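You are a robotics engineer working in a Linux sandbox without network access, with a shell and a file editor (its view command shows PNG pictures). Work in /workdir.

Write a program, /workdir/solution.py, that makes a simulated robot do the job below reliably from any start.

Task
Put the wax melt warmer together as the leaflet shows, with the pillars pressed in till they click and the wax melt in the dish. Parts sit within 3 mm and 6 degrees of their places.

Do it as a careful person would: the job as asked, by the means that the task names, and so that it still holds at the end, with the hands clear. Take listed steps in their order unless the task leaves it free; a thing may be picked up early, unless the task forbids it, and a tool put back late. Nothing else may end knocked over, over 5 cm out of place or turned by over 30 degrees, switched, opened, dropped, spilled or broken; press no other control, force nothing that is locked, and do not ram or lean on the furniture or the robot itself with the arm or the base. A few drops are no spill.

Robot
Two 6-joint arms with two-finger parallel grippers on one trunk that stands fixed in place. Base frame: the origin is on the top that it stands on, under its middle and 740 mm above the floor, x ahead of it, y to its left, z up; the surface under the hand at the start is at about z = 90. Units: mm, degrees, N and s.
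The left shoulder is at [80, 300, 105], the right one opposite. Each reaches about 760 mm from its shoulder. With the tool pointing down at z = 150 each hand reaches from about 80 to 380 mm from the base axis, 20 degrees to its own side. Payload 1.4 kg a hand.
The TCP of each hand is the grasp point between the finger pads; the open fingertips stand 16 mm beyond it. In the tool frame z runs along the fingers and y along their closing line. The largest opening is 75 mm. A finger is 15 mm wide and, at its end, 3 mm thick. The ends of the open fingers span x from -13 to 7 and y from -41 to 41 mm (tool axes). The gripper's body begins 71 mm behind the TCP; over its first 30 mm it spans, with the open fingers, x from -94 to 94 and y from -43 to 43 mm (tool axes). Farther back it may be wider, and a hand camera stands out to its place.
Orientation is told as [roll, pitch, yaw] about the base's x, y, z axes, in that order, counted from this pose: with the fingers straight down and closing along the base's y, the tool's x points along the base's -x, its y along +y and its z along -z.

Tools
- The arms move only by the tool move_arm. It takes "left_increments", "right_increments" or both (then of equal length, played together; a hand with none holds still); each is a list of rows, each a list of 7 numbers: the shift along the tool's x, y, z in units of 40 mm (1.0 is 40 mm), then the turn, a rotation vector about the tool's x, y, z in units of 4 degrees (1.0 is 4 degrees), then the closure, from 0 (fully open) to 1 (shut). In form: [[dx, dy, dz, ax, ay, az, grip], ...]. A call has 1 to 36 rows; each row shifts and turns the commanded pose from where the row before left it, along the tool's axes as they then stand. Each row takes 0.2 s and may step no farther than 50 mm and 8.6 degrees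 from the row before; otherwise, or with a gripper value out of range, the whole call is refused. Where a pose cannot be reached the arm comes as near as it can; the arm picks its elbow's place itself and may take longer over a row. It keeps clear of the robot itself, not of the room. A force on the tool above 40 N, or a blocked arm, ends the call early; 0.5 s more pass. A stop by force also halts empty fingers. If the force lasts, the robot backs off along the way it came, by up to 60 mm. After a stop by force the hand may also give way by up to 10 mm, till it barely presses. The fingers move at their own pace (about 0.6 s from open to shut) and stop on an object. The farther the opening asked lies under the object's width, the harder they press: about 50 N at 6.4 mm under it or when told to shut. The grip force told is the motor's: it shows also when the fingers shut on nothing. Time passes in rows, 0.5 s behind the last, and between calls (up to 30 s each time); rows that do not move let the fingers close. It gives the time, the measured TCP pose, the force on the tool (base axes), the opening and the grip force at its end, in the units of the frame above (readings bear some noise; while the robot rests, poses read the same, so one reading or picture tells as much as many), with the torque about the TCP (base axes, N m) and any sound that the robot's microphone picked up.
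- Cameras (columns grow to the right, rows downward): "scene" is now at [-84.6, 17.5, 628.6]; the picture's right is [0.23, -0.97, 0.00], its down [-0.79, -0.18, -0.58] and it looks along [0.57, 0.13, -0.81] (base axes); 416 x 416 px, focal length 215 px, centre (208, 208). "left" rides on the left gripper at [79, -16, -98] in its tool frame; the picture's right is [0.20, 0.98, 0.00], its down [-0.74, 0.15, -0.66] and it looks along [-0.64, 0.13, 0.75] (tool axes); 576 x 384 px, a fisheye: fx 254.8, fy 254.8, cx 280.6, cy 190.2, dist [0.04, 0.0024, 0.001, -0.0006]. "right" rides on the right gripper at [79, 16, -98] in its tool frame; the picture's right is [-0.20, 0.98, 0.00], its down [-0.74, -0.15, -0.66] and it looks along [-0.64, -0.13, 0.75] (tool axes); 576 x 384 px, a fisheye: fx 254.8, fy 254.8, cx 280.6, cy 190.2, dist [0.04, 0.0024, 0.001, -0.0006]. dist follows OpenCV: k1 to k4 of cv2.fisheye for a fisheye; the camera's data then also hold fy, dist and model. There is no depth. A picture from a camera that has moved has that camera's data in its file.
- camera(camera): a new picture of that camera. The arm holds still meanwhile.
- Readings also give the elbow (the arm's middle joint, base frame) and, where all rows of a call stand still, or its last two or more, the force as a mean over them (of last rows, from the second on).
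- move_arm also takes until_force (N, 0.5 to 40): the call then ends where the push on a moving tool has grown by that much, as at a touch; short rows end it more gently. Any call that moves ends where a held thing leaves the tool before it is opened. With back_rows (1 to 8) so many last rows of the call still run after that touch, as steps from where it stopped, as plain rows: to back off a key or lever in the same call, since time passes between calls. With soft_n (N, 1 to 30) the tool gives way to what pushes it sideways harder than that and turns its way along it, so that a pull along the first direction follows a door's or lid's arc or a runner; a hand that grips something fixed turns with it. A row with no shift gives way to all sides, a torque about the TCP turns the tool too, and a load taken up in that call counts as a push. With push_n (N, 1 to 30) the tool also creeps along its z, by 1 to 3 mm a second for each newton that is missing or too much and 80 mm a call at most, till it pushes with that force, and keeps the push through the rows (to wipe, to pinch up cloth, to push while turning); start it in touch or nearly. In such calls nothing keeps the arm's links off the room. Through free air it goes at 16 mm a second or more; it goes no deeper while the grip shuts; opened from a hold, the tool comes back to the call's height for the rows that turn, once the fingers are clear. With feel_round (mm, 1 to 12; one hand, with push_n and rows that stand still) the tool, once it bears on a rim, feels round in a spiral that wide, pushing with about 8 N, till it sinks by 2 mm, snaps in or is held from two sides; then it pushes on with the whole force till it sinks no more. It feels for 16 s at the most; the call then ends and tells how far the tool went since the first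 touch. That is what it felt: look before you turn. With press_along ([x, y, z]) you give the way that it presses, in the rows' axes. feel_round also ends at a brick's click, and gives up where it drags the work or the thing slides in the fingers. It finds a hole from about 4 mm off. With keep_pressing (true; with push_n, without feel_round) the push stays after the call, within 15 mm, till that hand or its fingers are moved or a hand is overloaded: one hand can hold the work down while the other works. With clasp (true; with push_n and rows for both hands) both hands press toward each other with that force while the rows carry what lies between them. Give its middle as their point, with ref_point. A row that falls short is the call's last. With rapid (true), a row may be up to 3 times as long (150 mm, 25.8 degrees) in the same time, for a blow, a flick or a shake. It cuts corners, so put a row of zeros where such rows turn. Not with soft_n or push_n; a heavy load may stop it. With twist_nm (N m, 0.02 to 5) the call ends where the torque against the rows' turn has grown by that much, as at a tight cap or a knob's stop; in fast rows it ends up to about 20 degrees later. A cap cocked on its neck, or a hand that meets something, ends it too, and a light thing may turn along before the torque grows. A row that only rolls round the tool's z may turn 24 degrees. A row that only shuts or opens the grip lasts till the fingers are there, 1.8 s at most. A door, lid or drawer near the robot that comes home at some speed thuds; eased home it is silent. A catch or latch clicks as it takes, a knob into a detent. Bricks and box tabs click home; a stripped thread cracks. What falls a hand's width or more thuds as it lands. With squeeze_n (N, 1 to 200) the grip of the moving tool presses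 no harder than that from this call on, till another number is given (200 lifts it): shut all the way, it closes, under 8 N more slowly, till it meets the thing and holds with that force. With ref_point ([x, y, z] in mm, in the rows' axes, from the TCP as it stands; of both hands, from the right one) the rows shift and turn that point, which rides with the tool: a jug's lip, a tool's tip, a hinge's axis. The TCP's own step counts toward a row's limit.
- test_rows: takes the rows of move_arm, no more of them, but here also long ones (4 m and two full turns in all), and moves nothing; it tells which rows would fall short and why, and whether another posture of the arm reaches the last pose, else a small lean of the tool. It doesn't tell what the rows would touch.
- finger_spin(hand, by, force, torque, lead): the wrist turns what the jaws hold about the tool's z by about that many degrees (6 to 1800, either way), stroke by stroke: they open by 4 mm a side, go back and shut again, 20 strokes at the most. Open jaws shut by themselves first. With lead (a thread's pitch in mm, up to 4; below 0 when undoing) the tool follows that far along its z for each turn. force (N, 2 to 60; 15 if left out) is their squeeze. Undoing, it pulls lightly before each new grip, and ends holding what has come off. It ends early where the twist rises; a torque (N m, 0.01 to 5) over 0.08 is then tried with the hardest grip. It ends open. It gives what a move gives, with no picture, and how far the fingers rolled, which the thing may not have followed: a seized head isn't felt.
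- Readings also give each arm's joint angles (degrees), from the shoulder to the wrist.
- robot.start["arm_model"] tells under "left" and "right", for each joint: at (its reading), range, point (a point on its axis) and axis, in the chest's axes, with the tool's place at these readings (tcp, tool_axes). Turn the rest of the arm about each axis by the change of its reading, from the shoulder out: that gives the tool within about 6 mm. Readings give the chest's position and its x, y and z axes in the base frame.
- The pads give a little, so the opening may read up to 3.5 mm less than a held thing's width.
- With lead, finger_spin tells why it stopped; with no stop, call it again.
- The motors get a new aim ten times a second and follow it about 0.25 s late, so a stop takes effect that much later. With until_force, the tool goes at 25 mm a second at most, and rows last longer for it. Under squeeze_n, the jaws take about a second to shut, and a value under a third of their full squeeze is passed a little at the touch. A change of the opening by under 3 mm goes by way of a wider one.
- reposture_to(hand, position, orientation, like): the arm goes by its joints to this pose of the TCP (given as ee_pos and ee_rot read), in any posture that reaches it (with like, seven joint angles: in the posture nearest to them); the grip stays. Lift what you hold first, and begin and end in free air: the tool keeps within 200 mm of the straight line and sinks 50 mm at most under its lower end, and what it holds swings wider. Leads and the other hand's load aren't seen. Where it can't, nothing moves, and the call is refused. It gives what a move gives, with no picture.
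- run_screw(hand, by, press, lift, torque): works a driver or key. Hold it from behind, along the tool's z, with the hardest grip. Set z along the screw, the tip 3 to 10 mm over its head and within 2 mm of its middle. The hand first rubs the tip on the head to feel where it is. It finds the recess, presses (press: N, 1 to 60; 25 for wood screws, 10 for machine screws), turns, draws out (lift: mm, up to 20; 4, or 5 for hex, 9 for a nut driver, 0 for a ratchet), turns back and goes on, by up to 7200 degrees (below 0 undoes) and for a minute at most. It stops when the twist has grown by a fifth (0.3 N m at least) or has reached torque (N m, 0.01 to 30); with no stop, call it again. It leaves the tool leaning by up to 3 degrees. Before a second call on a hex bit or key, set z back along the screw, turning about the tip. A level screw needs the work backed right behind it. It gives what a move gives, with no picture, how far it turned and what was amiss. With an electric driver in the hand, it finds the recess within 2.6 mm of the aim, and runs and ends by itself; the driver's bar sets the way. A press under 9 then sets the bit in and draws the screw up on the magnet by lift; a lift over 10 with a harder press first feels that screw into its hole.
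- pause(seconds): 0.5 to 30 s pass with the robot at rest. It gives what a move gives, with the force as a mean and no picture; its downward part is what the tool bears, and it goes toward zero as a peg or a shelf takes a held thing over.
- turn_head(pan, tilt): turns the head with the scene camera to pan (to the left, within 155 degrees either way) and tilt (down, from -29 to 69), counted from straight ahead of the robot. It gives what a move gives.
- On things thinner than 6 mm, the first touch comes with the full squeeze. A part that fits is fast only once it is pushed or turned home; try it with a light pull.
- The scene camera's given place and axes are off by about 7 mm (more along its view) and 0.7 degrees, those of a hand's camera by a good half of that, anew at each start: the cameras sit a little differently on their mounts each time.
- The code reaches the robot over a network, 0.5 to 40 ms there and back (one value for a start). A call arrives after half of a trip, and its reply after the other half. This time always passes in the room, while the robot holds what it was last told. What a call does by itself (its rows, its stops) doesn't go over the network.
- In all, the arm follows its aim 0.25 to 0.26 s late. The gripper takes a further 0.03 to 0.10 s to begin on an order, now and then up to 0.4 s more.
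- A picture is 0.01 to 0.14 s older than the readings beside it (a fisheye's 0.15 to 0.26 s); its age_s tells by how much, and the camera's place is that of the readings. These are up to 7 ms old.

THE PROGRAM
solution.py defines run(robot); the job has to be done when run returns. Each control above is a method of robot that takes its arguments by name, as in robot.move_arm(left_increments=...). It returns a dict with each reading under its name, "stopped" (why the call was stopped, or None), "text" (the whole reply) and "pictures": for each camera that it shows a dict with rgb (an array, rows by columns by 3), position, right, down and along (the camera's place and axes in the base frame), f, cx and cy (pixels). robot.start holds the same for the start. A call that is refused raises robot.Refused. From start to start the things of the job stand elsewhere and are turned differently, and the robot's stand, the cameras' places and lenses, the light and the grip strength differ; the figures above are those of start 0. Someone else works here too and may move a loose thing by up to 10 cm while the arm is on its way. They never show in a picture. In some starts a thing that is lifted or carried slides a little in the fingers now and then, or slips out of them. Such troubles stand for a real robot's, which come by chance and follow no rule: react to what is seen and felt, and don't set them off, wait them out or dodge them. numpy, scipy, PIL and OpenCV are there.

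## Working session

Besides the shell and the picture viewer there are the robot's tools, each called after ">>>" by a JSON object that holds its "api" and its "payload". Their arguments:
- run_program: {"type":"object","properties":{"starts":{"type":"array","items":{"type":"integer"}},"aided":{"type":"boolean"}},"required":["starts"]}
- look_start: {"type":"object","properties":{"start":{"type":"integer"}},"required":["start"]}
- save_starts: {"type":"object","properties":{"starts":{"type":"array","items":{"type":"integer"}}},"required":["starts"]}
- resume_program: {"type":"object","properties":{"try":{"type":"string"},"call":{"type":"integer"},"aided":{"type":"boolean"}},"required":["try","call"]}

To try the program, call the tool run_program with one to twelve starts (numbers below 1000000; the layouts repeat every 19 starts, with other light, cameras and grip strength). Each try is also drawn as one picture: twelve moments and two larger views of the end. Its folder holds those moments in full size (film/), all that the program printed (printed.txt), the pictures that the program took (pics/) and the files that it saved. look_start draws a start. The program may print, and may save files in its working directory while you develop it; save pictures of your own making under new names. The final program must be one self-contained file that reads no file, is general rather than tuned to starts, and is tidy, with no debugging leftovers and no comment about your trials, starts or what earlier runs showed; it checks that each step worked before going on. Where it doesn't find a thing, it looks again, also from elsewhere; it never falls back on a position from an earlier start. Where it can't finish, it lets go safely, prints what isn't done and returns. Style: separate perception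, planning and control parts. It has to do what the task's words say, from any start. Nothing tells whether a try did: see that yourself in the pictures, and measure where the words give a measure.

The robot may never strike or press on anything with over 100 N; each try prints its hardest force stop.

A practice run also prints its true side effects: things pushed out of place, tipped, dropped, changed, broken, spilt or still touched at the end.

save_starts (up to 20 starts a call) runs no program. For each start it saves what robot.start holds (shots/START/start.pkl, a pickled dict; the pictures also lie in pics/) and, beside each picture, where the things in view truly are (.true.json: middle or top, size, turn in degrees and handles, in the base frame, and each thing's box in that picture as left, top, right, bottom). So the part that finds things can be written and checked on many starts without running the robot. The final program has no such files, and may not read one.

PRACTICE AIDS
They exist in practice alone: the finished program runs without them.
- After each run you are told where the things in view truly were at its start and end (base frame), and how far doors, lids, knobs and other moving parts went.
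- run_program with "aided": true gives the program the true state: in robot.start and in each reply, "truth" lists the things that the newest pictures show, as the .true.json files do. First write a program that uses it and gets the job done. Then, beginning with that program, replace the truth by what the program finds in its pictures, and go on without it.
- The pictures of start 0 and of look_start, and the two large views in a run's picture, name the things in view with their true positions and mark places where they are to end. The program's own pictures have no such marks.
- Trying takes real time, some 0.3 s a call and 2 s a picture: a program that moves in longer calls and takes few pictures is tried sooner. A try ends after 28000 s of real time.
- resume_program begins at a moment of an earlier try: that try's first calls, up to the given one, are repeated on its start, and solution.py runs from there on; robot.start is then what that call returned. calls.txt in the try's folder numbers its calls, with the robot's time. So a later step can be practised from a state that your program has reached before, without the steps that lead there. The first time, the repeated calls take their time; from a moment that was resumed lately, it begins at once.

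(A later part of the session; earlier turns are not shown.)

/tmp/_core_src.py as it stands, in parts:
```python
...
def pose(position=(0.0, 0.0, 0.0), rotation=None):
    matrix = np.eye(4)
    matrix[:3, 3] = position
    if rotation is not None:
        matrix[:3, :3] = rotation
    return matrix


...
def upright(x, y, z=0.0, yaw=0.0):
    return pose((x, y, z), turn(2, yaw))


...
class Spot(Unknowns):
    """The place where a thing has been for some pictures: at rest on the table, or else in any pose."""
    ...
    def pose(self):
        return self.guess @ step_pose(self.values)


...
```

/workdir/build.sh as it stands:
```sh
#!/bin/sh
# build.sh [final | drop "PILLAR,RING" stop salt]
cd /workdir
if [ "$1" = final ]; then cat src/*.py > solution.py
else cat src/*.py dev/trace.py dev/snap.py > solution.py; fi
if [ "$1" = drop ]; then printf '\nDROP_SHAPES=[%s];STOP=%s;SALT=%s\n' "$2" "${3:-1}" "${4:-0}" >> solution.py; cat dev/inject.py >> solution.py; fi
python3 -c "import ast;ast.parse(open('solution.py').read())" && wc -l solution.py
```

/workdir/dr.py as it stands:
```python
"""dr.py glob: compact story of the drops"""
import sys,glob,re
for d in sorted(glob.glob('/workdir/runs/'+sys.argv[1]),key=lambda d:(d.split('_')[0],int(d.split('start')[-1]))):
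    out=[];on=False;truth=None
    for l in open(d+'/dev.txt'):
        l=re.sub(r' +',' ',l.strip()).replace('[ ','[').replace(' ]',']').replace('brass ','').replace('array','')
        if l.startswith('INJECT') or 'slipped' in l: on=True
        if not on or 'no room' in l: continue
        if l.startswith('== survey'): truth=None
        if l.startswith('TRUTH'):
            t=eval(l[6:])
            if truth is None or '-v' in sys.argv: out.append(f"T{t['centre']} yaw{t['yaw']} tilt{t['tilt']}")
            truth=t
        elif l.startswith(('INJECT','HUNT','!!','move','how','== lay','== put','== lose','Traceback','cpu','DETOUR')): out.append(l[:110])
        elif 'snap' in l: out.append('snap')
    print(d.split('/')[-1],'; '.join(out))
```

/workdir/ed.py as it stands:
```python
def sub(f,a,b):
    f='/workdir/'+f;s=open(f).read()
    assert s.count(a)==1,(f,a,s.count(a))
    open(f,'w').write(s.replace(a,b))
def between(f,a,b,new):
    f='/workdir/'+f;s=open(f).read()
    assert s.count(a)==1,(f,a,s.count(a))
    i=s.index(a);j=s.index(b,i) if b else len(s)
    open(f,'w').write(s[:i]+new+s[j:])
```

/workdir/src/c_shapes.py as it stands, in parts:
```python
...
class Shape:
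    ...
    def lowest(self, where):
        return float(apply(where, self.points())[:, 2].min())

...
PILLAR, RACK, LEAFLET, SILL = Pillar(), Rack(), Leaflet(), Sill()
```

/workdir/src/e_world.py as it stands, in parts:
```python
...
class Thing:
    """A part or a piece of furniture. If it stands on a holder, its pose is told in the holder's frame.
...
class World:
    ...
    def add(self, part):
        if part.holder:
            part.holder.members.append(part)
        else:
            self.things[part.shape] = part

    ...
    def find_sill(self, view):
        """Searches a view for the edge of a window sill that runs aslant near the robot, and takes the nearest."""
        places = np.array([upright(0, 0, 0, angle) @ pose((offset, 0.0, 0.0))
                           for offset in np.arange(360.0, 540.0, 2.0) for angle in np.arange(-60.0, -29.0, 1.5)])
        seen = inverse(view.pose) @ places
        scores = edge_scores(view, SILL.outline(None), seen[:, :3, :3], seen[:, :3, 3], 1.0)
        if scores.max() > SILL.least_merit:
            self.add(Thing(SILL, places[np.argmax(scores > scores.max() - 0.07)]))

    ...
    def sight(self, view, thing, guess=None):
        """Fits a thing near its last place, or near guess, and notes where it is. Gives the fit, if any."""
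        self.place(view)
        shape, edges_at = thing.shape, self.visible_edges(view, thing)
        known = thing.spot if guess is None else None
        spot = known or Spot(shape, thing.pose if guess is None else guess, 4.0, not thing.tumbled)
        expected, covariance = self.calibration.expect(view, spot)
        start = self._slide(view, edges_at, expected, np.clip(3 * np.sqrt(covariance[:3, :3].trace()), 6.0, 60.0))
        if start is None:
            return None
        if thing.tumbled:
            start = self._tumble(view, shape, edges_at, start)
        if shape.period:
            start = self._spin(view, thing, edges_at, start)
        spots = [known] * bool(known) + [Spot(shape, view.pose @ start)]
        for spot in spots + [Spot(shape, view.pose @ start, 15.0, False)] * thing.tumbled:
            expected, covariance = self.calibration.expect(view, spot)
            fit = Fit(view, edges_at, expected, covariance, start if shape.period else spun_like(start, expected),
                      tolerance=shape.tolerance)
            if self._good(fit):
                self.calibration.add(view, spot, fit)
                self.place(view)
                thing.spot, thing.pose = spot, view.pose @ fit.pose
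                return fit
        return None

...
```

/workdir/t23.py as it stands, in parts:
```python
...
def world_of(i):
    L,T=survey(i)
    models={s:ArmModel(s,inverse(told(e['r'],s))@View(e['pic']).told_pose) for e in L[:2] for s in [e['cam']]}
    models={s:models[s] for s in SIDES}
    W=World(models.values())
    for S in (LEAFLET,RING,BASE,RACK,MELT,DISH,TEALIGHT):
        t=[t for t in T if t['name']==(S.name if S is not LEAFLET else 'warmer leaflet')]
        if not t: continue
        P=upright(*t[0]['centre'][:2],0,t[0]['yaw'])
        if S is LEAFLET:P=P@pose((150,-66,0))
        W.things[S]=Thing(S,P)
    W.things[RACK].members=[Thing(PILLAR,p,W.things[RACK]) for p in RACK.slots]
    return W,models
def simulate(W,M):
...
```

```bash
cd /workdir; python3 - <<'E'
exec(open('/workdir/ed.py').read())
sub('src/e_world.py','places[np.argmax(scores > scores.max() - 0.07)]','places[np.argmax(scores - 0.002 * np.linalg.norm(places[:, :3, 3], axis=1))]')
sub('t23.py','    return W,models','''    if i not in (6,11,17): W.add(Thing(SILL,upright(0,0,0,-45)@pose((405 if i in (1,7,12,14,15,18) else 452,0,0))))
    return W,models''')
E
export OMP_NUM_THREADS=1; (python3 t23.py 0 1 2 3 4 5 7 8 > /tmp/a.txt &  python3 t23.py 9 10 12 13 14 15 16 18 > /tmp/b.txt; wait); cat /tmp/a.txt /tmp/b.txt
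```

```text
0  | ight l2 p10 | llar l1 p15 | llar l2 p10 | llar l2 p10 | ring l1 p10 | dish r8 p30 | melt l1 p15 5s
1  | ight l3 p25 | llar l1 p15 | llar l1 p15 | llar l1 p10 | ring l1 p15 | dish l1 p15 | melt l1 p15 6s
2  | ight l1 p15 | llar l2 p15 | llar l2 p15 | llar l1 p15 | ring l1 p10 | dish l2 p15 | melt l1 p15 5s
3  | ight l5 p30 | llar l2 p15 | llar l2 p15 | llar l2 p15 | ring l1 p10 | dish l2 p15 | melt l2 p15 5s
4  | ight l1 p10 | llar l1 p15 | llar l1 p15 | llar l2 p10 | ring l1 p15 | dish l1 p15 | melt l1 p15 5s
5  | ight l1 p15 | llar l2 p15 | llar l2 p15 | llar l2 p20 | ring l1 p15 | dish l2 p15 | melt l1 p15 4s
7  | ight l1 p15 | llar l2 p15 | llar l2 p15 | llar l2 p20 | ring l1 p15 | dish l2 p15 | melt l1 p10 4s
8  | ight l3 p5 | llar l2 p15 | llar l1 p15 | llar l1 p15 | ring l1 p15 | dish l2 p15 | melt l4 p30 5s
9  | ight l2 p15 | llar l2 p15 | llar l2 p15 | llar l2 p20 | ring l1 p15 | dish l3 p25 | melt l2 p15 4s
10  | ight l1 p15 | llar l2 p15 | llar l2 p15 | llar l1 p10 | ring l1 p10 | dish l5 p30 | melt l1 p10 5s
12  | ight l1 p15 | llar l2 p15 | llar l2 p15 | llar l2 p20 | ring l1 p15 | dish l2 p15 | melt l2 p15 5s
13  | ight l1 p15 | llar l1 p15 | llar l2 p15 | llar l2 p10 | ring l1 p10 | dish l1 p15 | melt l2 p10 6s
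14  | ight l3 p15 | llar l3 p25 | llar l2 p15 | llar l2 p15 | ring l3 p20 | dish l3 p20 | melt l3 p25 4s
15  | ight l2 p15 | llar l2 p10 | llar l2 p15 | llar l2 p15 | ring l1 p15 | dish r4 p25 | melt l2 p15 4s
16  | ight l3 p25 | llar l2 p15 | llar l2 p20 | llar l3 p20 | ring l2 p10 | dish l2 p15 | melt l1 p15 4s
18  | ight l1 p10 | llar l2 p15 | llar l2 p15 | llar l2 p20 | ring l1 p5 | dish l1 p15 | melt l1 p10 4s
```

```bash
cd /workdir; python3 - <<'E'
exec(open('/workdir/ed.py').read())
sub('src/e_world.py','''        spots = [known] * bool(known) + [Spot(shape, view.pose @ start)]
        for spot in spots + [Spot(shape, view.pose @ start, 15.0, False)] * thing.tumbled:
''','''        aloft = thing.tumbled and shape.lowest(view.pose @ start) > 25.0
        spots = [known] * bool(known) + [Spot(shape, view.pose @ start)] * (not aloft)
        for spot in spots + [Spot(shape, view.pose @ start, 15.0, False)] * thing.tumbled:
''')
E
./build.sh drop DISH,MELT 1 1
```

```text
2501 solution.py
```

>>> {"api": "run_program", "payload": {"starts": [230,231,232,233,234,235,236,237,238,239], "aided": true}}

```text
start 230: the program ran to its end; ended at 507 s after 357 calls; force stops 0; side effects: none; picture: runs/023_start230/film.png
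truly, at the start (base frame, mm): slate base middle [311.0, 166.0, 11.0], turned -61.0 degrees; tealight middle [337.0, 357.0, 8.0], turned -148.0 degrees; dish ring middle [177.0, 44.0, 5.0], turned 76.0 degrees; melt dish middle [412.0, -20.0, 16.0], turned -37.0 degrees; wax melt middle [252.0, 405.0, 10.0], turned -4.0 degrees; brass pillar middle [480.0, 308.0, 60.0], turned -130.0 degrees; brass pillar middle [451.0, 273.0, 60.0], turned -130.0 degrees; brass pillar middle [423.0, 239.0, 60.0], turned -130.0 degrees; second window handle middle [555.0, -263.0, 487.0], turned to 0.0 degrees (shut 0.0, open 90.0); pillar rack middle [451.0, 273.0, 11.0], turned -130.0 degrees
truly, at the end (base frame, mm): slate base middle [311.0, 166.0, 11.0], turned -61.0 degrees; tealight middle [311.0, 167.0, 25.0], turned 171.0 degrees; dish ring middle [311.0, 166.0, 105.0], turned 59.0 degrees; melt dish middle [312.0, 167.0, 114.0], turned -22.0 degrees; wax melt middle [312.0, 166.0, 123.0], turned -69.0 degrees; brass pillar middle [274.0, 188.0, 60.0], turned -159.0 degrees; brass pillar middle [310.0, 123.0, 60.0], turned -161.0 degrees; brass pillar middle [348.0, 187.0, 60.0], turned -142.0 degrees; second window handle middle [555.0, -263.0, 487.0], turned to 0.0 degrees (shut 0.0, open 90.0)
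truly, parts that move: second window handle turns from 0 (shut) to 90 (open) degrees: 0 at the start, 0 to 0 on the way, 0 at the end
Trouble: the melt dish slipped out of the fingers.
Trouble: the wax melt slipped out of the fingers.
The warmer is put together.

start 231: the program ran to its end; ended at 554 s after 371 calls; force stops 0; side effects: none; picture: runs/023_start231/film.png
truly, at the start (base frame, mm): slate base middle [348.0, 259.0, 11.0], turned -125.0 degrees; tealight middle [630.0, 414.0, 8.0], turned -39.0 degrees; dish ring middle [198.0, 110.0, 5.0], turned -105.0 degrees; melt dish middle [318.0, -79.0, 16.0], turned 165.0 degrees; wax melt middle [427.0, -35.0, 10.0], turned -83.0 degrees; brass pillar middle [500.0, 400.0, 60.0], turned -131.0 degrees; brass pillar middle [471.0, 366.0, 60.0], turned -131.0 degrees; brass pillar middle [442.0, 331.0, 60.0], turned -131.0 degrees; pillar rack middle [471.0, 366.0, 11.0], turned -131.0 degrees; second window handle middle [590.0, -228.0, 487.0], turned to 0.0 degrees (shut 0.0, open 90.0)
truly, at the end (base frame, mm): slate base middle [348.0, 259.0, 11.0], turned -125.0 degrees; dish ring middle [348.0, 258.0, 105.0], turned -5.0 degrees; melt dish middle [348.0, 259.0, 114.0], turned -147.0 degrees; wax melt middle [349.0, 259.0, 123.0], turned -49.0 degrees; brass pillar middle [309.0, 241.0, 60.0], turned -158.0 degrees; brass pillar middle [352.0, 301.0, 60.0], turned -154.0 degrees; pillar rack middle [471.0, 366.0, 11.0], turned -131.0 degrees
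truly, parts that move: second window handle turns from 0 (shut) to 90 (open) degrees: 0 at the start, 0 to 0 on the way, 0 at the end
Trouble: the melt dish slipped out of the fingers.
Trouble: the wax melt slipped out of the fingers.
The warmer is put together.

start 232: the program ran to its end; ended at 552 s after 374 calls; force stops 0; side effects: none; picture: runs/023_start232/film.png
truly, at the start (base frame, mm): slate base middle [239.0, 226.0, 11.0], turned -123.0 degrees; tealight middle [246.0, 367.0, 8.0], turned -132.0 degrees; dish ring middle [150.0, 38.0, 5.0], turned 54.0 degrees; melt dish middle [395.0, 47.0, 16.0], turned 35.0 degrees; wax melt middle [467.0, 151.0, 10.0], turned -97.0 degrees; brass pillar middle [471.0, 282.0, 60.0], turned -159.0 degrees; brass pillar middle [429.0, 266.0, 60.0], turned -159.0 degrees; brass pillar middle [387.0, 250.0, 60.0], turned -159.0 degrees; pillar rack middle [429.0, 266.0, 11.0], turned -159.0 degrees; warmer leaflet middle [701.0, 136.0, 133.0], turned -136.0 degrees
truly, at the end (base frame, mm): slate base middle [239.0, 226.0, 11.0], turned -123.0 degrees; dish ring middle [239.0, 226.0, 105.0], turned 117.0 degrees; melt dish middle [239.0, 226.0, 114.0], turned 51.0 degrees; wax melt middle [239.0, 226.0, 123.0], turned -100.0 degrees; brass pillar middle [200.0, 207.0, 60.0], turned -163.0 degrees; brass pillar middle [241.0, 269.0, 60.0], turned -134.0 degrees; brass pillar middle [275.0, 203.0, 60.0], turned 167.0 degrees; pillar rack middle [429.0, 266.0, 11.0], turned -159.0 degrees; second window handle middle [555.0, -263.0, 487.0], turned to 0.0 degrees (shut 0.0, open 90.0)
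truly, parts that move: second window handle turns from 0 (shut) to 90 (open) degrees: 0 at the start, 0 to 0 on the way, 0 at the end
Trouble: the dish ring has moved.
Trouble: the melt dish slipped out of the fingers.
Trouble: the wax melt slipped out of the fingers.
The warmer is put together.

start 233: the program ran to its end; ended at 704 s after 456 calls; force stops 0; side effects: none; picture: runs/023_start233/film.png
truly, at the start (base frame, mm): slate base middle [341.0, 222.0, 11.0], turned 168.0 degrees; tealight middle [310.0, 80.0, 8.0], turned 16.0 degrees; dish ring middle [198.0, -22.0, 5.0], turned -115.0 degrees; melt dish middle [357.0, -100.0, 16.0], turned 53.0 degrees; wax melt middle [327.0, 411.0, 10.0], turned -146.0 degrees; brass pillar middle [550.0, 320.0, 60.0], turned -166.0 degrees; brass pillar middle [506.0, 309.0, 60.0], turned -166.0 degrees; brass pillar middle [463.0, 298.0, 60.0], turned -166.0 degrees; pillar rack middle [506.0, 309.0, 11.0], turned -166.0 degrees; warmer leaflet middle [660.0, 108.0, 133.0], turned -141.0 degrees; second window handle middle [590.0, -228.0, 487.0], turned to 0.0 degrees (shut 0.0, open 90.0)
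truly, at the end (base frame, mm): slate base middle [340.0, 222.0, 11.0], turned 168.0 degrees; tealight middle [340.0, 222.0, 25.0], turned 42.0 degrees; dish ring middle [341.0, 222.0, 105.0], turned -72.0 degrees; melt dish middle [340.0, 222.0, 114.0], turned 93.0 degrees; wax melt middle [342.0, 223.0, 123.0], turned -113.0 degrees; brass pillar middle [309.0, 251.0, 60.0], turned -179.0 degrees; brass pillar middle [331.0, 180.0, 60.0], turned 169.0 degrees; brass pillar middle [381.0, 235.0, 60.0], turned -177.0 degrees
truly, parts that move: second window handle turns from 0 (shut) to 90 (open) degrees: 0 at the start, 0 to 0 on the way, 0 at the end
Trouble: the melt dish slipped out of the fingers.
Trouble: the wax melt slipped out of the fingers.
Trouble: the wax melt is out of the left hand's reach.
The warmer is put together.

start 234: the program ran to its end; ended at 965 s after 615 calls; force stops 0; side effects: none; picture: runs/023_start234/film.png
truly, at the start (base frame, mm): slate base middle [506.0, -217.0, 11.0], turned 83.0 degrees; tealight middle [269.0, 335.0, 8.0], turned 54.0 degrees; dish ring middle [240.0, -50.0, 5.0], turned 96.0 degrees; melt dish middle [379.0, -81.0, 16.0], turned -122.0 degrees; wax melt middle [374.0, 395.0, 10.0], turned 94.0 degrees; brass pillar middle [378.0, 211.0, 60.0], turned -63.0 degrees; brass pillar middle [399.0, 171.0, 60.0], turned -63.0 degrees; brass pillar middle [419.0, 131.0, 60.0], turned -63.0 degrees; pillar rack middle [399.0, 171.0, 11.0], turned -63.0 degrees; warmer leaflet middle [617.0, 309.0, 133.0], turned -89.0 degrees
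truly, at the end (base frame, mm): slate base middle [507.0, -216.0, 11.0], turned 83.0 degrees; tealight middle [506.0, -217.0, 25.0], turned -91.0 degrees; dish ring middle [507.0, -217.0, 105.0], turned 83.0 degrees; melt dish middle [506.0, -217.0, 114.0], turned -144.0 degrees; wax melt middle [500.0, -225.0, 123.0], turned -55.0 degrees; brass pillar middle [464.0, -211.0, 60.0], turned -109.0 degrees; brass pillar middle [523.0, -256.0, 60.0], turned -113.0 degrees; brass pillar middle [533.0, -182.0, 60.0], turned -99.0 degrees; pillar rack middle [398.0, 170.0, 11.0], turned -62.0 degrees; warmer leaflet middle [617.0, 309.0, 133.0], turned -89.0 degrees
truly, parts that move: second window handle turns from 0 (shut) to 90 (open) degrees: 0 at the start, 0 to 0 on the way, 0 at the end
Trouble: the melt dish slipped out of the fingers.
Trouble: the wax melt slipped out of the fingers.
Trouble: the wax melt is not to be found.
Trouble: the wax melt is not to be found.
Trouble: the wax melt is not to be found.
Trouble: the wax melt is not to be found.
Trouble: the wax melt is not to be found.
Trouble: the wax melt is not to be found.
Trouble: the wax melt is not to be found.
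Not put in place: wax melt.

start 235: the program ran to its end; ended at 537 s after 401 calls; force stops 0; side effects: none; picture: runs/023_start235/film.png
truly, at the start (base frame, mm): slate base middle [328.0, 232.0, 11.0], turned 142.0 degrees; tealight middle [297.0, 380.0, 8.0], turned 55.0 degrees; dish ring middle [253.0, 109.0, 5.0], turned -131.0 degrees; melt dish middle [392.0, 6.0, 16.0], turned -92.0 degrees; wax melt middle [181.0, 444.0, 10.0], turned -96.0 degrees; brass pillar middle [561.0, 348.0, 60.0], turned -135.0 degrees; brass pillar middle [529.0, 316.0, 60.0], turned -135.0 degrees; brass pillar middle [497.0, 284.0, 60.0], turned -135.0 degrees; second window handle middle [555.0, -193.0, 487.0], turned to 0.0 degrees (shut 0.0, open 90.0); pillar rack middle [529.0, 316.0, 11.0], turned -135.0 degrees
truly, at the end (base frame, mm): slate base middle [328.0, 232.0, 11.0], turned 142.0 degrees; tealight middle [328.0, 232.0, 25.0], turned 22.0 degrees; dish ring middle [328.0, 233.0, 105.0], turned -98.0 degrees; melt dish middle [329.0, 233.0, 114.0], turned -60.0 degrees; wax melt middle [329.0, 232.0, 123.0], turned 158.0 degrees; brass pillar middle [312.0, 272.0, 60.0], turned -153.0 degrees; brass pillar middle [302.0, 198.0, 60.0], turned -172.0 degrees; brass pillar middle [371.0, 226.0, 60.0], turned -177.0 degrees; second window handle middle [555.0, -193.0, 487.0], turned to 0.0 degrees (shut 0.0, open 90.0)
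truly, parts that move: second window handle turns from 0 (shut) to 90 (open) degrees: 0 at the start, 0 to 0 on the way, 0 at the end
Trouble: the melt dish slipped out of the fingers.
Trouble: the wax melt slipped out of the fingers.
The warmer is put together.

start 236: the program ran to its end; ended at 530 s after 358 calls; force stops 0; side effects: none; picture: runs/023_start236/film.png
truly, at the start (base frame, mm): slate base middle [378.0, 426.0, 11.0], turned 133.0 degrees; tealight middle [243.0, 180.0, 8.0], turned -80.0 degrees; dish ring middle [191.0, 22.0, 5.0], turned 170.0 degrees; melt dish middle [381.0, -64.0, 16.0], turned 176.0 degrees; wax melt middle [632.0, 328.0, 10.0], turned -138.0 degrees; brass pillar middle [394.0, 253.0, 60.0], turned -153.0 degrees; brass pillar middle [354.0, 232.0, 60.0], turned -153.0 degrees; brass pillar middle [314.0, 212.0, 60.0], turned -153.0 degrees; pillar rack middle [354.0, 232.0, 11.0], turned -153.0 degrees; warmer leaflet middle [635.0, 109.0, 133.0], turned -136.0 degrees; second window handle middle [555.0, -263.0, 487.0], turned to 0.0 degrees (shut 0.0, open 90.0)
truly, at the end (base frame, mm): slate base middle [378.0, 426.0, 11.0], turned 133.0 degrees; tealight middle [377.0, 426.0, 25.0], turned 51.0 degrees; dish ring middle [378.0, 426.0, 105.0], turned -107.0 degrees; melt dish middle [378.0, 427.0, 114.0], turned 158.0 degrees; wax melt middle [378.0, 427.0, 123.0], turned -118.0 degrees; brass pillar middle [346.0, 396.0, 60.0], turned -126.0 degrees; brass pillar middle [368.0, 468.0, 60.0], turned -126.0 degrees; brass pillar middle [419.0, 413.0, 60.0], turned -102.0 degrees; pillar rack middle [354.0, 232.0, 11.0], turned -153.0 degrees; second window handle middle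 [555.0, -263.0, 487.0], turned to 0.0 degrees (shut 0.0, open 90.0)
truly, parts that move: second window handle turns from 0 (shut) to 90 (open) degrees: 0 at the start, 0 to 0 on the way, 0 at the end
Trouble: the melt dish slipped out of the fingers.
Trouble: the wax melt slipped out of the fingers.
The warmer is put together.

start 237: the program ran to its end; ended at 604 s after 411 calls; force stops 0; side effects: none; picture: runs/023_start237/film.png
truly, at the start (base frame, mm): slate base middle [351.0, 405.0, 11.0], turned -35.0 degrees; tealight middle [436.0, 139.0, 8.0], turned -100.0 degrees; dish ring middle [262.0, 215.0, 5.0], turned 66.0 degrees; melt dish middle [468.0, -55.0, 16.0], turned 57.0 degrees; wax melt middle [492.0, 177.0, 10.0], turned -139.0 degrees; brass pillar middle [560.0, 321.0, 60.0], turned -134.0 degrees; brass pillar middle [529.0, 289.0, 60.0], turned -134.0 degrees; brass pillar middle [498.0, 256.0, 60.0], turned -134.0 degrees; pillar rack middle [529.0, 289.0, 11.0], turned -134.0 degrees; warmer leaflet middle [714.0, 158.0, 133.0], turned -137.0 degrees; second window handle middle [590.0, -228.0, 487.0], turned to 0.0 degrees (shut 0.0, open 90.0)
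truly, at the end (base frame, mm): slate base middle [351.0, 405.0, 11.0], turned -35.0 degrees; tealight middle [351.0, 405.0, 25.0], turned -57.0 degrees; dish ring middle [352.0, 405.0, 105.0], turned 85.0 degrees; melt dish middle [352.0, 406.0, 114.0], turned 119.0 degrees; wax melt middle [352.0, 406.0, 123.0], turned -98.0 degrees; brass pillar middle [309.0, 409.0, 60.0], turned -112.0 degrees; brass pillar middle [370.0, 366.0, 60.0], turned -150.0 degrees
truly, parts that move: second window handle turns from 0 (shut) to 90 (open) degrees: 0 at the start, 0 to 0 on the way, 0 at the end
Trouble: the melt dish slipped out of the fingers.
Trouble: the wax melt slipped out of the fingers.
Trouble: the wax melt slipped out of the fingers.
The warmer is put together.

start 238: the program ran to its end; ended at 1145 s after 676 calls; force stops 0; side effects: none; picture: runs/023_start238/film.png
truly, at the start (base frame, mm): slate base middle [241.0, 165.0, 11.0], turned -47.0 degrees; tealight middle [364.0, 277.0, 8.0], turned 108.0 degrees; dish ring middle [84.0, -88.0, 5.0], turned 49.0 degrees; melt dish middle [413.0, -61.0, 16.0], turned -86.0 degrees; wax melt middle [242.0, 376.0, 10.0], turned -78.0 degrees; brass pillar middle [474.0, 154.0, 60.0], turned -124.0 degrees; brass pillar middle [449.0, 117.0, 60.0], turned -124.0 degrees; brass pillar middle [424.0, 80.0, 60.0], turned -124.0 degrees; pillar rack middle [449.0, 117.0, 11.0], turned -124.0 degrees; warmer leaflet middle [655.0, 88.0, 133.0], turned -139.0 degrees; second window handle middle [520.0, -299.0, 487.0], turned to 0.0 degrees (shut 0.0, open 90.0)
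truly, at the end (base frame, mm): slate base middle [241.0, 165.0, 11.0], turned -47.0 degrees; tealight middle [241.0, 165.0, 25.0], turned 76.0 degrees; dish ring middle [242.0, 165.0, 105.0], turned 73.0 degrees; melt dish middle [242.0, 165.0, 114.0], turned -73.0 degrees; wax melt middle [241.0, 166.0, 123.0], turned -66.0 degrees; brass pillar middle [200.0, 177.0, 60.0], turned -131.0 degrees; brass pillar middle [273.0, 195.0, 60.0], turned -126.0 degrees; brass pillar middle [251.0, 123.0, 60.0], turned -136.0 degrees; second window handle middle [520.0, -299.0, 487.0], turned to 0.0 degrees (shut 0.0, open 90.0)
truly, parts that move: second window handle turns from 0 (shut) to 90 (open) degrees: 0 at the start, 0 to 0 on the way, 0 at the end
Trouble: the melt dish slipped out of the fingers.
Trouble: the melt dish is not where it was.
Trouble: the melt dish is not to be found.
Trouble: the melt dish is not where it was.
Trouble: the melt dish is not where it was.
Trouble: the melt dish is out of the left hand's reach.
Trouble: the melt dish slipped out of the fingers.
Trouble: the wax melt slipped out of the fingers.
The warmer is put together.

start 239: the program ran to its end; ended at 578 s after 387 calls; force stops 0; side effects: none; picture: runs/023_start239/film.png
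truly, at the start (base frame, mm): slate base middle [147.0, -37.0, 11.0], turned 9.0 degrees; tealight middle [301.0, 131.0, 8.0], turned -122.0 degrees; dish ring middle [334.0, -171.0, 5.0], turned 103.0 degrees; melt dish middle [424.0, -48.0, 16.0], turned 63.0 degrees; wax melt middle [230.0, 289.0, 10.0], turned -48.0 degrees; brass pillar middle [403.0, 254.0, 60.0], turned -91.0 degrees; brass pillar middle [402.0, 209.0, 60.0], turned -91.0 degrees; brass pillar middle [401.0, 164.0, 60.0], turned -91.0 degrees; pillar rack middle [402.0, 209.0, 11.0], turned -91.0 degrees; warmer leaflet middle [594.0, 269.0, 133.0], turned -94.0 degrees
truly, at the end (base frame, mm): slate base middle [147.0, -37.0, 11.0], turned 9.0 degrees; dish ring middle [147.0, -37.0, 105.0], turned 128.0 degrees; melt dish middle [147.0, -37.0, 114.0], turned 101.0 degrees; wax melt middle [148.0, -38.0, 123.0], turned -136.0 degrees; brass pillar middle [113.0, -64.0, 60.0], turned -157.0 degrees; brass pillar middle [140.0, 5.0, 60.0], turned -143.0 degrees; pillar rack middle [402.0, 209.0, 11.0], turned -91.0 degrees; warmer leaflet middle [594.0, 269.0, 133.0], turned -94.0 degrees
Trouble: the melt dish is not to be found.
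Trouble: the melt dish slipped out of the fingers.
Trouble: the wax melt slipped out of the fingers.
The warmer is put together.
```

```bash
cd /workdir; ls runs | tail -11; python3 dr.py '023*' | sed 's/; /\n   /g' | cut -c1-170 | grep -v "how \[" | awk '/^023/{c=0} {c++; if (c<=48) print}' | awk '/^023_start23[3489]/{p=1} /^023_start23[012567]/{p=0} p'
```

```text
022_start229
023_start230
023_start231
023_start232
023_start233
023_start234
023_start235
023_start236
023_start237
023_start238
023_start239
023_start233 INJECT melt dish 1 22 [346.51 -93.62 55.24]
   !! TROUBLE the melt dish slipped out of the fingers
   T[336.0, -93.0, 16.0] yaw54.0 tilt0
   HUNT melt dish reach 200.0 at [346. -93. 0.]: 0.58 mid [337.8 -96.6 15.4] axis [0. 0. 1.]
   move ('left', ([338., -97., -1.]), ([343., 220., 98.]))
   == put left melt dish
   move ('left', ([328., 409., -0.]), ([342., 219., 113.]))
   == put left wax melt
   INJECT wax melt 13 20 [354.89 304.96 190.8]
   !! TROUBLE the wax melt slipped out of the fingers
   T[356.0, 307.0, 10.0] yaw-156.0 tilt0
   HUNT wax melt reach 200.0 at [355. 306. 0.]: 0.69 mid [357.8 305.5 9.] axis [0. 0. -1.]
   move ('left', ([358., 305., 19.]), ([343., 220., 114.]))
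   HUNT wax melt reach 120.0 at [358. 305. 9.]: 0.48 mid [431.4 358.9 13.2] axis [-0.85 0.53 -0.]
   !! TROUBLE the wax melt is out of the left hand's reach
   move ('left', ([439., 353., 14.]), ([185., 35., 0.]))
   T[433.0, 362.0, 24.0] yaw-156.0 tilt0
   == lay_down left wax melt
   move ('left', ([194., 37., 15.]), ([185., 35., 0.]))
   == lay_down left wax melt
   move ('left', ([184., 37., 1.]), ([343., 220., 114.]))
   == put left wax melt
   cpu 187.093782422
023_start234 INJECT melt dish 11 19 [379.78 -230.65 148.53]
   !! TROUBLE the melt dish slipped out of the fingers
   T[382.0, -221.0, 16.0] yaw-140.0 tilt0
   HUNT melt dish reach 200.0 at [380. -230. 0.]: 0.62 mid [378.2 -230.8 16.] axis [0. 0. 1.]
   move ('right', ([378., -231., -0.]), ([504., -230., 98.]))
   == put right melt dish
   move ('left', ([385., 388., -0.]), ([150., 0., 0.]))
   == lay_down left wax melt
   move ('right', ([150., 0., 0.]), ([504., -230., 113.]))
   == put right wax melt
   INJECT wax melt 29 31 [491.49 -234.92 162.49]
   !! TROUBLE the wax melt slipped out of the fingers
   T[500.0, -225.0, 123.0] yaw-55.0 tilt0
   HUNT wax melt reach 200.0 at [492. -235. 0.]: 0.13 mid [504.4 -226.4 131.1] axis [-0.57 -0.67 -0.48]
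   HUNT wax melt reach 700.0 at [492. -235. 0.]: 0.12 mid [586.7 344.9 81.4] axis [0.13 -0.95 0.28]
   !! TROUBLE the wax melt is not to be found
   HUNT wax melt reach 200.0 at [492. -235. 0.]: 0.00
   HUNT wax melt reach 700.0 at [492. -235. 0.]: 0.08 mid [601.3 308.8 109.5] axis [-0.4 0.32 -0.86]
   !! TROUBLE the wax melt is not to be found
   HUNT wax melt reach 200.0 at [492. -235. 0.]: 0.00
   HUNT wax melt reach 700.0 at [492. -235. 0.]: 0.04 mid [572.4 140.4 55.5] axis [0.97 0.24 0.03]
   !! TROUBLE the wax melt is not to be found
   HUNT wax melt reach 200.0 at [492. -235. 0.]: 0.09 mid [497.6 -227.7 126.6] axis [-0.69 0.28 -0.66]
   HUNT wax melt reach 700.0 at [492. -235. 0.]: 0.13 mid [579.9 339.1 85.6] axis [-0.23 -0.88 0.42]
   !! TROUBLE the wax melt is not to be found
   HUNT wax melt reach 200.0 at [492. -235. 0.]: 0.00
   HUNT wax melt reach 700.0 at [492. -235. 0.]: 0.11 mid [599.8 311.3 111.4] axis [-0.48 0.51 -0.71]
   !! TROUBLE the wax melt is not to be found
   HUNT wax melt reach 200.0 at [492. -235. 0.]: 0.00
   HUNT wax melt reach 700.0 at [492. -235. 0.]: 0.00 mid [603.6 241.8 99.2] axis [-0.88 0.07 0.48]
   !! TROUBLE the wax melt is not to be found
   HUNT wax melt reach 200.0 at [492. -235. 0.]: 0.09 mid [511.8 -226.3 122.4] axis [0.15 0.46 0.88]
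   HUNT wax melt reach 700.0 at [492. -235. 0.]: 0.09 mid [511.8 -226.3 122.4] axis [0.15 0.46 0.88]
   !! TROUBLE the wax melt is not to be found
   cpu 175.316301521
023_start238 INJECT melt dish 11 15 [282.75 123.11 158.41]
   !! TROUBLE the melt dish slipped out of the fingers
   T[259.0, 95.0, 29.0] yaw-142.0 tilt70
   HUNT melt dish reach 200.0 at [283. 123. 0.]: 0.26 mid [264.9 97.6 28.3] axis [0.36 -0.93 0.]
   HUNT melt dish reach 700.0 at [283. 123. 0.]: 0.29 mid [409.4 -474.2 109.9] axis [0.27 -0.26 0.93]
   move ('left', ([259., 113., 28.]), ([150., 35., 0.]))
   HUNT melt dish reach 120.0 at [265. 98. 28.]: 0.27 mid [322.3 127.7 86.8] axis [-0.59 0.42 -0.69]
   == lose melt dish
   !! TROUBLE the melt dish is not where it was
   HUNT melt dish reach 200.0 at [265. 98. 0.]: 0.24 mid [405.7 141.5 23.2] axis [0.52 -0.37 0.77]
   HUNT melt dish reach 700.0 at [265. 98. 0.]: 0.28 mid [538. -331.4 110.6] axis [0.23 -0.23 0.95]
   !! TROUBLE the melt dish is not to be found
   HUNT melt dish reach 200.0 at [265. 98. 0.]: 0.32 mid [420.6 115.9 45.8] axis [-0.48 0.42 -0.78]
   HUNT melt dish reach 700.0 at [265. 98. 0.]: 0.41 mid [260.8 95. 29.4] axis [0.26 -0.9 0.36]
   move ('left', ([428., 109., 58.]), ([352., 294., 29.]))
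   HUNT melt dish reach 120.0 at [421. 116. 46.]: 0.18 mid [405.5 119.3 28.3] axis [0.86 -0.52 0.]
   == lose melt dish
   !! TROUBLE the melt dish is not where it was
   HUNT melt dish reach 200.0 at [421. 116. 0.]: 0.27 mid [472.2 -56.2 106.2] axis [0.29 -0.34 0.9]
   HUNT melt dish reach 700.0 at [421. 116. 0.]: 0.27 mid [467.8 -417.3 105.9] axis [0.31 -0.32 0.9]
   move ('right', ([468., -51., 92.]), ([242., 166., 98.]))
   HUNT melt dish reach 120.0 at [472. -56. 106.]: 0.26 mid [489. -84.6 52.6] axis [0.48 0.44 0.76]
   == lose melt dish
   !! TROUBLE the melt dish is not where it was
   HUNT melt dish reach 200.0 at [472. -56. 0.]: 0.18 mid [485.4 -63.2 38.1] axis [-0.48 -0.43 -0.77]
   HUNT melt dish reach 700.0 at [472. -56. 0.]: 0.35 mid [262.1 91.7 28.6] axis [0.17 -0.88 0.44]
   move ('left', ([259., 106., 21.]), ([243., 165., 98.]))
   !! TROUBLE the melt dish is out of the left hand's reach
   move ('left', ([255., 108., 14.]), ([150., 35., 0.]))
   HUNT melt dish reach 120.0 at [260. 94. 25.]: 0.23 mid [261.2 103.6 110.3] axis [0.2 -0.46 0.86]
   HUNT melt dish reach 120.0 at [260. 94. 25.]: 0.17 mid [243. 100. 94.7] axis [-0.48 -0.26 -0.84]
   T[262.0, 89.0, 39.0] yaw-124.0 tilt46
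   == lay_down left melt dish
   move ('left', ([151., 34., 1.]), ([244., 165., 98.]))
   == put left melt dish
   !! TROUBLE the melt dish slipped out of the fingers
   T[142.0, 61.0, 16.0] yaw-92.0 tilt0
   HUNT melt dish reach 200.0 at [138. 79. 0.]: 0.70 mid [143.7 60.2 16.1] axis [0. -0. 1.]
   move ('left', ([144., 60., 0.]), ([244., 165., 98.]))
   == put left melt dish
   move ('left', ([244., 375., -0.]), ([245., 165., 113.]))
   == put left wax melt
   INJECT wax melt 15 23 [261.12 259.91 192.67]
   !! TROUBLE the wax melt slipped out of the fingers
   T[285.0, 261.0, 10.0] yaw-114.0 tilt0
   HUNT wax melt reach 200.0 at [263. 259. 0.]: 0.70 mid [287.4 260.3 9.2] axis [0. -0. -1.]
   move ('left', ([287., 260., 19.]), ([245., 165., 113.]))
   == put left wax melt
023_start239 INJECT melt dish 5 20 [366.49 -99.86 110.07]
   !! TROUBLE the melt dish slipped out of the fingers
   T[367.0, -98.0, 16.0] yaw63.0 tilt0
   HUNT melt dish reach 200.0 at [368. -101. 0.]: 0.61 mid [369.7 -103. 15.8] axis [0. 0. 1.]
   move ('right', ([370., -103., -0.]), ([151., -39., 98.]))
   == put right melt dish
   move ('left', ([239., 288., -0.]), ([151., -39., 113.]))
   == put left wax melt
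   INJECT wax melt 1 38 [248.46 290.12 51.77]
   !! TROUBLE the wax melt slipped out of the fingers
   T[240.0, 292.0, 10.0] yaw-49.0 tilt0
   HUNT wax melt reach 200.0 at [248. 291. 0.]: 0.67 mid [249.2 290.9 8.7] axis [0. 0. -1.]
   move ('left', ([249., 291., 18.]), ([151., -39., 113.]))
   == put left wax melt
   cpu 111.141133544
```

```bash
cd /workdir; grep -A400 "INJECT wax" runs/023_start234/dev.txt | sed 's/  */ /g' | grep -v move_arm | grep -A14 "== hunt" | cut -c1-150 | head -50; grep -B60 -m1 "not to be found" runs/023_start239/dev.txt | head -0; grep -m14 "search\|sight.*melt dish" runs/023_start239/dev.txt | cut -c1-200; grep "search melt" runs/023_start239/dev.txt
```

```text
== hunt wax melt 
#390 picture right
 sight #390 slate base ok sh 0.82 n 234 sur 2.5 [ 503.27 -228.77 0.07] yaw -158.1 tilt 0.1
#393 picture right
 sight #393 slate base ok sh 0.79 n 212 sur 1.8 [ 504.18 -229.31 1.02] yaw -158.0 tilt 0.0
#396 picture right
 sight #396 slate base ok sh 0.86 n 268 sur 2.9 [ 504.22 -229.48 0.19] yaw -158.3 tilt 0.2
 sight #396 pillar rack ok sh 1.00 n 70 sur 1.1 [403.81 162.16 0.49] yaw -63.7 tilt 0.1
 HUNT wax melt reach 200.0 at [ 492. -235. 0.]: 0.13 mid [ 504.4 -226.4 131.1] axis [-0.57 -0.67 -0.48]
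 HUNT wax melt reach 700.0 at [ 492. -235. 0.]: 0.12 mid [586.7 344.9 81.4] axis [ 0.13 -0.95 0.28]
== fit_part wax melt
!! TROUBLE the wax melt is not to be found
== survey
#402 picture scene
#405 picture left
--
== hunt wax melt 
#426 picture right
 sight #426 slate base ok sh 0.82 n 215 sur 2.3 [ 504.07 -230.23 0.55] yaw -158.3 tilt 0.1
#429 picture right
 sight #429 slate base ok sh 0.81 n 253 sur 2.2 [ 504.77 -229.85 0.34] yaw -158.2 tilt 0.1
 sight #429 pillar rack ok sh 0.97 n 72 sur 1.0 [404.09 161.87 0.86] yaw -63.6 tilt 0.0
#432 picture right
 sight #432 slate base ok sh 0.81 n 255 sur 2.3 [ 504.41 -230.14 -0.1 ] yaw -158.3 tilt 0.2
 sight #432 pillar rack ok sh 0.99 n 73 sur 0.7 [404.14 161.71 0.43] yaw -63.7 tilt 0.0
 HUNT wax melt reach 200.0 at [ 492. -235. 0.]: 0.00 
 HUNT wax melt reach 700.0 at [ 492. -235. 0.]: 0.08 mid [601.3 308.8 109.5] axis [-0.4 0.32 -0.86]
== fit_part wax melt
!! TROUBLE the wax melt is not to be found
== survey
#438 picture scene
--
== hunt wax melt 
#462 picture right
 sight #462 slate base ok sh 0.74 n 186 sur 2.4 [ 503.53 -229.03 0.33] yaw -158.1 tilt 0.1
#465 picture right
 sight #465 slate base ok sh 0.82 n 218 sur 1.7 [ 504.63 -230.87 0.62] yaw -158.3 tilt 0.1
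#468 picture right
 sight #468 slate base ok sh 0.86 n 267 sur 2.0 [ 504.67 -229.78 0.31] yaw -158.2 tilt 0.1
 sight #468 pillar rack ok sh 1.00 n 74 sur 1.1 [403.53 161.97 1. ] yaw -63.5 tilt 0.1
 HUNT wax melt reach 200.0 at [ 492. -235. 0.]: 0.00 
 HUNT wax melt reach 700.0 at [ 492. -235. 0.]: 0.04 mid [572.4 140.4 55.5] axis [0.97 0.24 0.03]
== fit_part wax melt
!! TROUBLE the wax melt is not to be found
== survey
#474 picture scene
#477 picture left
--
== hunt wax melt 
#498 picture right
    search leaflet [(0.71, [506.0, 110.0]), (0.21, [598.0, 222.0]), (0.19, [194.0, 246.0]), (0.15, [630.0, 306.0])]
    search dish ring [(0.84, [334.0, -174.0]), (0.35, [430.0, -14.0]), (0.34, [122.0, -38.0]), (0.26, [410.0, 226.0])]
    search slate base [(0.68, [150.0, -46.0]), (0.24, [434.0, 166.0]), (0.22, [442.0, -42.0]), (0.18, [710.0, -114.0])]
    search pillar rack [(0.57, [410.0, 206.0]), (0.17, [482.0, 104.0]), (0.16, [470.0, 272.0]), (0.11, [518.0, 416.0])]
    search wax melt [(0.69, [239.0, 287.0])]
    search melt dish [(0.24, [428.0, -48.0]), (0.19, [530.0, 445.0]), (0.18, [500.0, 312.0]), (0.18, [395.0, -438.0])]
    search tealight [(0.83, [308.0, 128.0]), (0.44, [419.0, -55.0]), (0.4, [518.0, 392.0]), (0.39, [530.0, 464.0])]
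    search melt dish [(0.42, [430.0, -52.0]), (0.2, [475.0, 158.0]), (0.18, [522.0, 350.0]), (0.18, [515.0, 305.0])]
    sight #205 melt dish ok  sh 0.95 n 83 sur 1.7 [427.92 -54.36   1.58] yaw -150.6 tilt 0.3
    sight #208 melt dish ok  sh 0.99 n 86 sur 2.0 [427.78 -54.97   1.61] yaw -150.6 tilt 0.2
    sight #196 melt dish ok  sh 1.00 n 87 sur 1.9 [428.31 -51.71   0.29] yaw -150.4 tilt 0.1
    sight #193 melt dish ok  sh 0.98 n 84 sur 1.7 [428.93 -51.28   0.24] yaw -150.4 tilt 0.1
    sight #199 melt dish ok  sh 1.00 n 87 sur 1.6 [428.54 -51.96   1.29] yaw -150.5 tilt 0.2
    sight #190 melt dish BAD sh 0.00 n 0 sur 0.0 
    search melt dish [(0.24, [428.0, -48.0]), (0.19, [530.0, 445.0]), (0.18, [500.0, 312.0]), (0.18, [395.0, -438.0])]
    search melt dish [(0.42, [430.0, -52.0]), (0.2, [475.0, 158.0]), (0.18, [522.0, 350.0]), (0.18, [515.0, 305.0])]
```

```bash
cd /workdir; rm -f v/sv.png; python3 sv.py 234 390,393,396,426,429,432 288 150 460 300 1 plain; cp v/sv.png v/a.png; grep -A400 "INJECT melt" runs/023_start238/dev.txt | sed 's/  */ /g' | grep -v move_arm | grep -A34 -m1 "== hunt" | cut -c1-150
```

```text
(600, 1380, 3)
== hunt melt dish 
#230 picture left
 sight #230 slate base ok sh 0.86 n 250 sur 4.3 [242.3 163.57 -1.17] yaw -166.6 tilt 0.2
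 sight #230 pillar rack ok sh 0.96 n 64 sur 1.0 [451.54 116.87 0.37] yaw -124.0 tilt 0.1
#233 picture left
 sight #233 slate base ok sh 0.89 n 166 sur 2.5 [243.41 165.04 -1.01] yaw -166.5 tilt 0.3
 sight #233 pillar rack ok sh 1.00 n 51 sur 1.4 [451.55 116.06 0.55] yaw -124.1 tilt 0.2
#236 picture left
 sight #236 slate base ok sh 0.78 n 257 sur 2.8 [245.04 165.66 -0.28] yaw -166.2 tilt 0.1
 sight #236 pillar rack ok sh 1.00 n 49 sur 2.4 [453.02 117. 1.67] yaw -124.0 tilt 0.3
 sight #236 wax melt ok sh 1.00 n 47 sur 1.1 [243.61 375.69 0.29] yaw -135.8 tilt 0.1
 guessR #227 mid [258.9 84.7 29.4] axis [0.41 0.91 0. ] -> 0.21 mid [261. 93.4 28.9] axis [-0.26 0.96 0. ]
 guessR #227 mid [261. 93.4 28.9] axis [ 0.26 -0.96 -0. ] -> 0.26 mid [264.9 97.6 28.3] axis [ 0.36 -0.93 0. ]
 guess #212 mid [442.6 99.2 26.7] axis [-0.34 0.25 -0.91] -> 0.18 mid [427.1 109. 39.2] axis [-0.45 0.29 -0.84]
 guess #212 mid [413.6 147.5 25. ] axis [ 0.55 -0.34 0.77] -> 0.22 mid [411.2 148.2 23.2] axis [ 0.52 -0.35 0.78]
 guess #215 mid [258.9 166.8 109.4] axis [ 0.99 -0.13 0. ] -> 0.18 mid [274.9 156. 88.2] axis [ 0.96 -0.28 -0.01]
 guess #227 mid [273.4 94.3 28.9] axis [-0.54 -0.73 0.42] -> 0.19 mid [268.8 93.6 28.6] axis [-0.44 -0.72 0.54]
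 guess #230 mid [437.8 123.3 25. ] axis [ 0.57 -0.29 0.77] -> 0.22 mid [431.5 134.3 43.7] axis [ 0.54 -0.4 0.74]
 guess #212 mid [411.2 148.2 23.2] axis [-0.52 0.35 -0.78] -> 0.19 mid [405.9 152.3 28.9] axis [-0.5 0.37 -0.78]
 HUNT melt dish reach 200.0 at [283. 123. 0.]: 0.26 mid [264.9 97.6 28.3] axis [ 0.36 -0.93 0. ]
 guessR #227 mid [271.5 94.9 29.4] axis [ 0.79 -0.61 0. ] -> 0.26 mid [265. 97.6 28.4] axis [ 0.36 -0.93 0. ]
 guess #209 mid [225.1 369.8 26.7] axis [ 0.4 -0.14 -0.91] -> 0.15 mid [233.6 371.4 21.8] axis [-0.26 -0.13 -0.96]
 guess #212 mid [452.3 108.8 26.7] axis [-0.35 0.23 -0.91] -> 0.18 mid [441.5 118.1 33.7] axis [-0.42 0.32 -0.85]
 guess #224 mid [ 529.6 -335.8 112. ] axis [ 0.17 -0.3 0.94] -> 0.21 mid [ 543. -336.2 107.1] axis [ 0.32 -0.27 0.91]
 guess #224 mid [ 500.6 -369.7 112. ] axis [ 0.14 -0.31 0.94] -> 0.25 mid [ 502.6 -370.3 109.8] axis [ 0.26 -0.25 0.93]
 guess #227 mid [ 408.8 -471.2 112. ] axis [ 0.27 -0.21 0.94] -> 0.29 mid [ 409.4 -474.2 109.9] axis [ 0.27 -0.26 0.93]
 guess #227 mid [ 374.9 -505. 112. ] axis [ 0.23 -0.25 0.94] -> 0.27 mid [ 377.5 -509.2 109. ] axis [ 0.28 -0.27 0.92]
 guess #230 mid [582.8 108.8 93.4] axis [ 0.62 -0.61 -0.5 ] -> 0.19 mid [598.1 94.7 87.4] axis [ 0.67 0.05 -0.74]
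 guess #236 mid [ 515.1 -137.7 112. ] axis [ 0.31 -0.15 0.94] -> 0.18 mid [ 503.2 -131.4 114.3] axis [ 0.14 -0.26 0.95]
 HUNT melt dish reach 700.0 at [283. 123. 0.]: 0.29 mid [ 409.4 -474.2 109.9] axis [ 0.27 -0.26 0.93]
== fit_part melt dish
 move ('left', array([259., 113., 28.]), array([150., 35., 0.]))
== take left melt dish melt dish
#240 picture left
 sight #240 melt dish BAD sh 0.44 n 11 sur 0.8 
```

View /workdir/v/a.png

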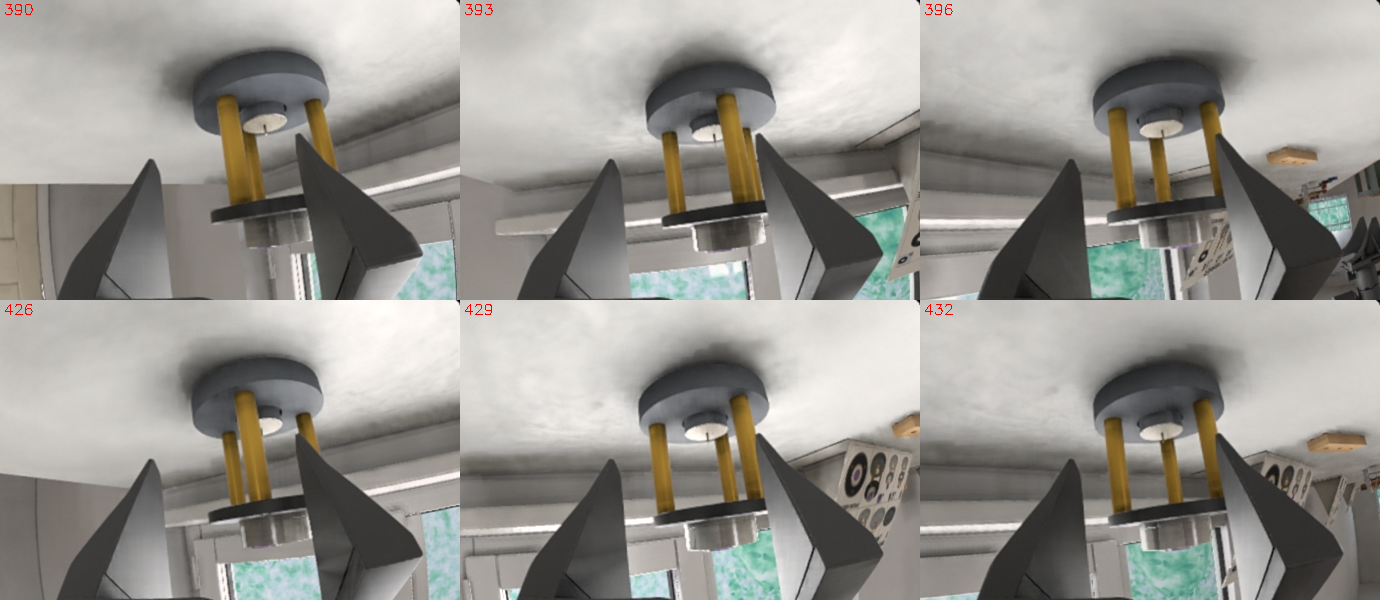

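```bash
cd /workdir; rm -f v/sv.png; python3 sv.py 238 215,218,227,230,233,236 288 150 460 300 1 plain
```

```text
(600, 1380, 3)
```

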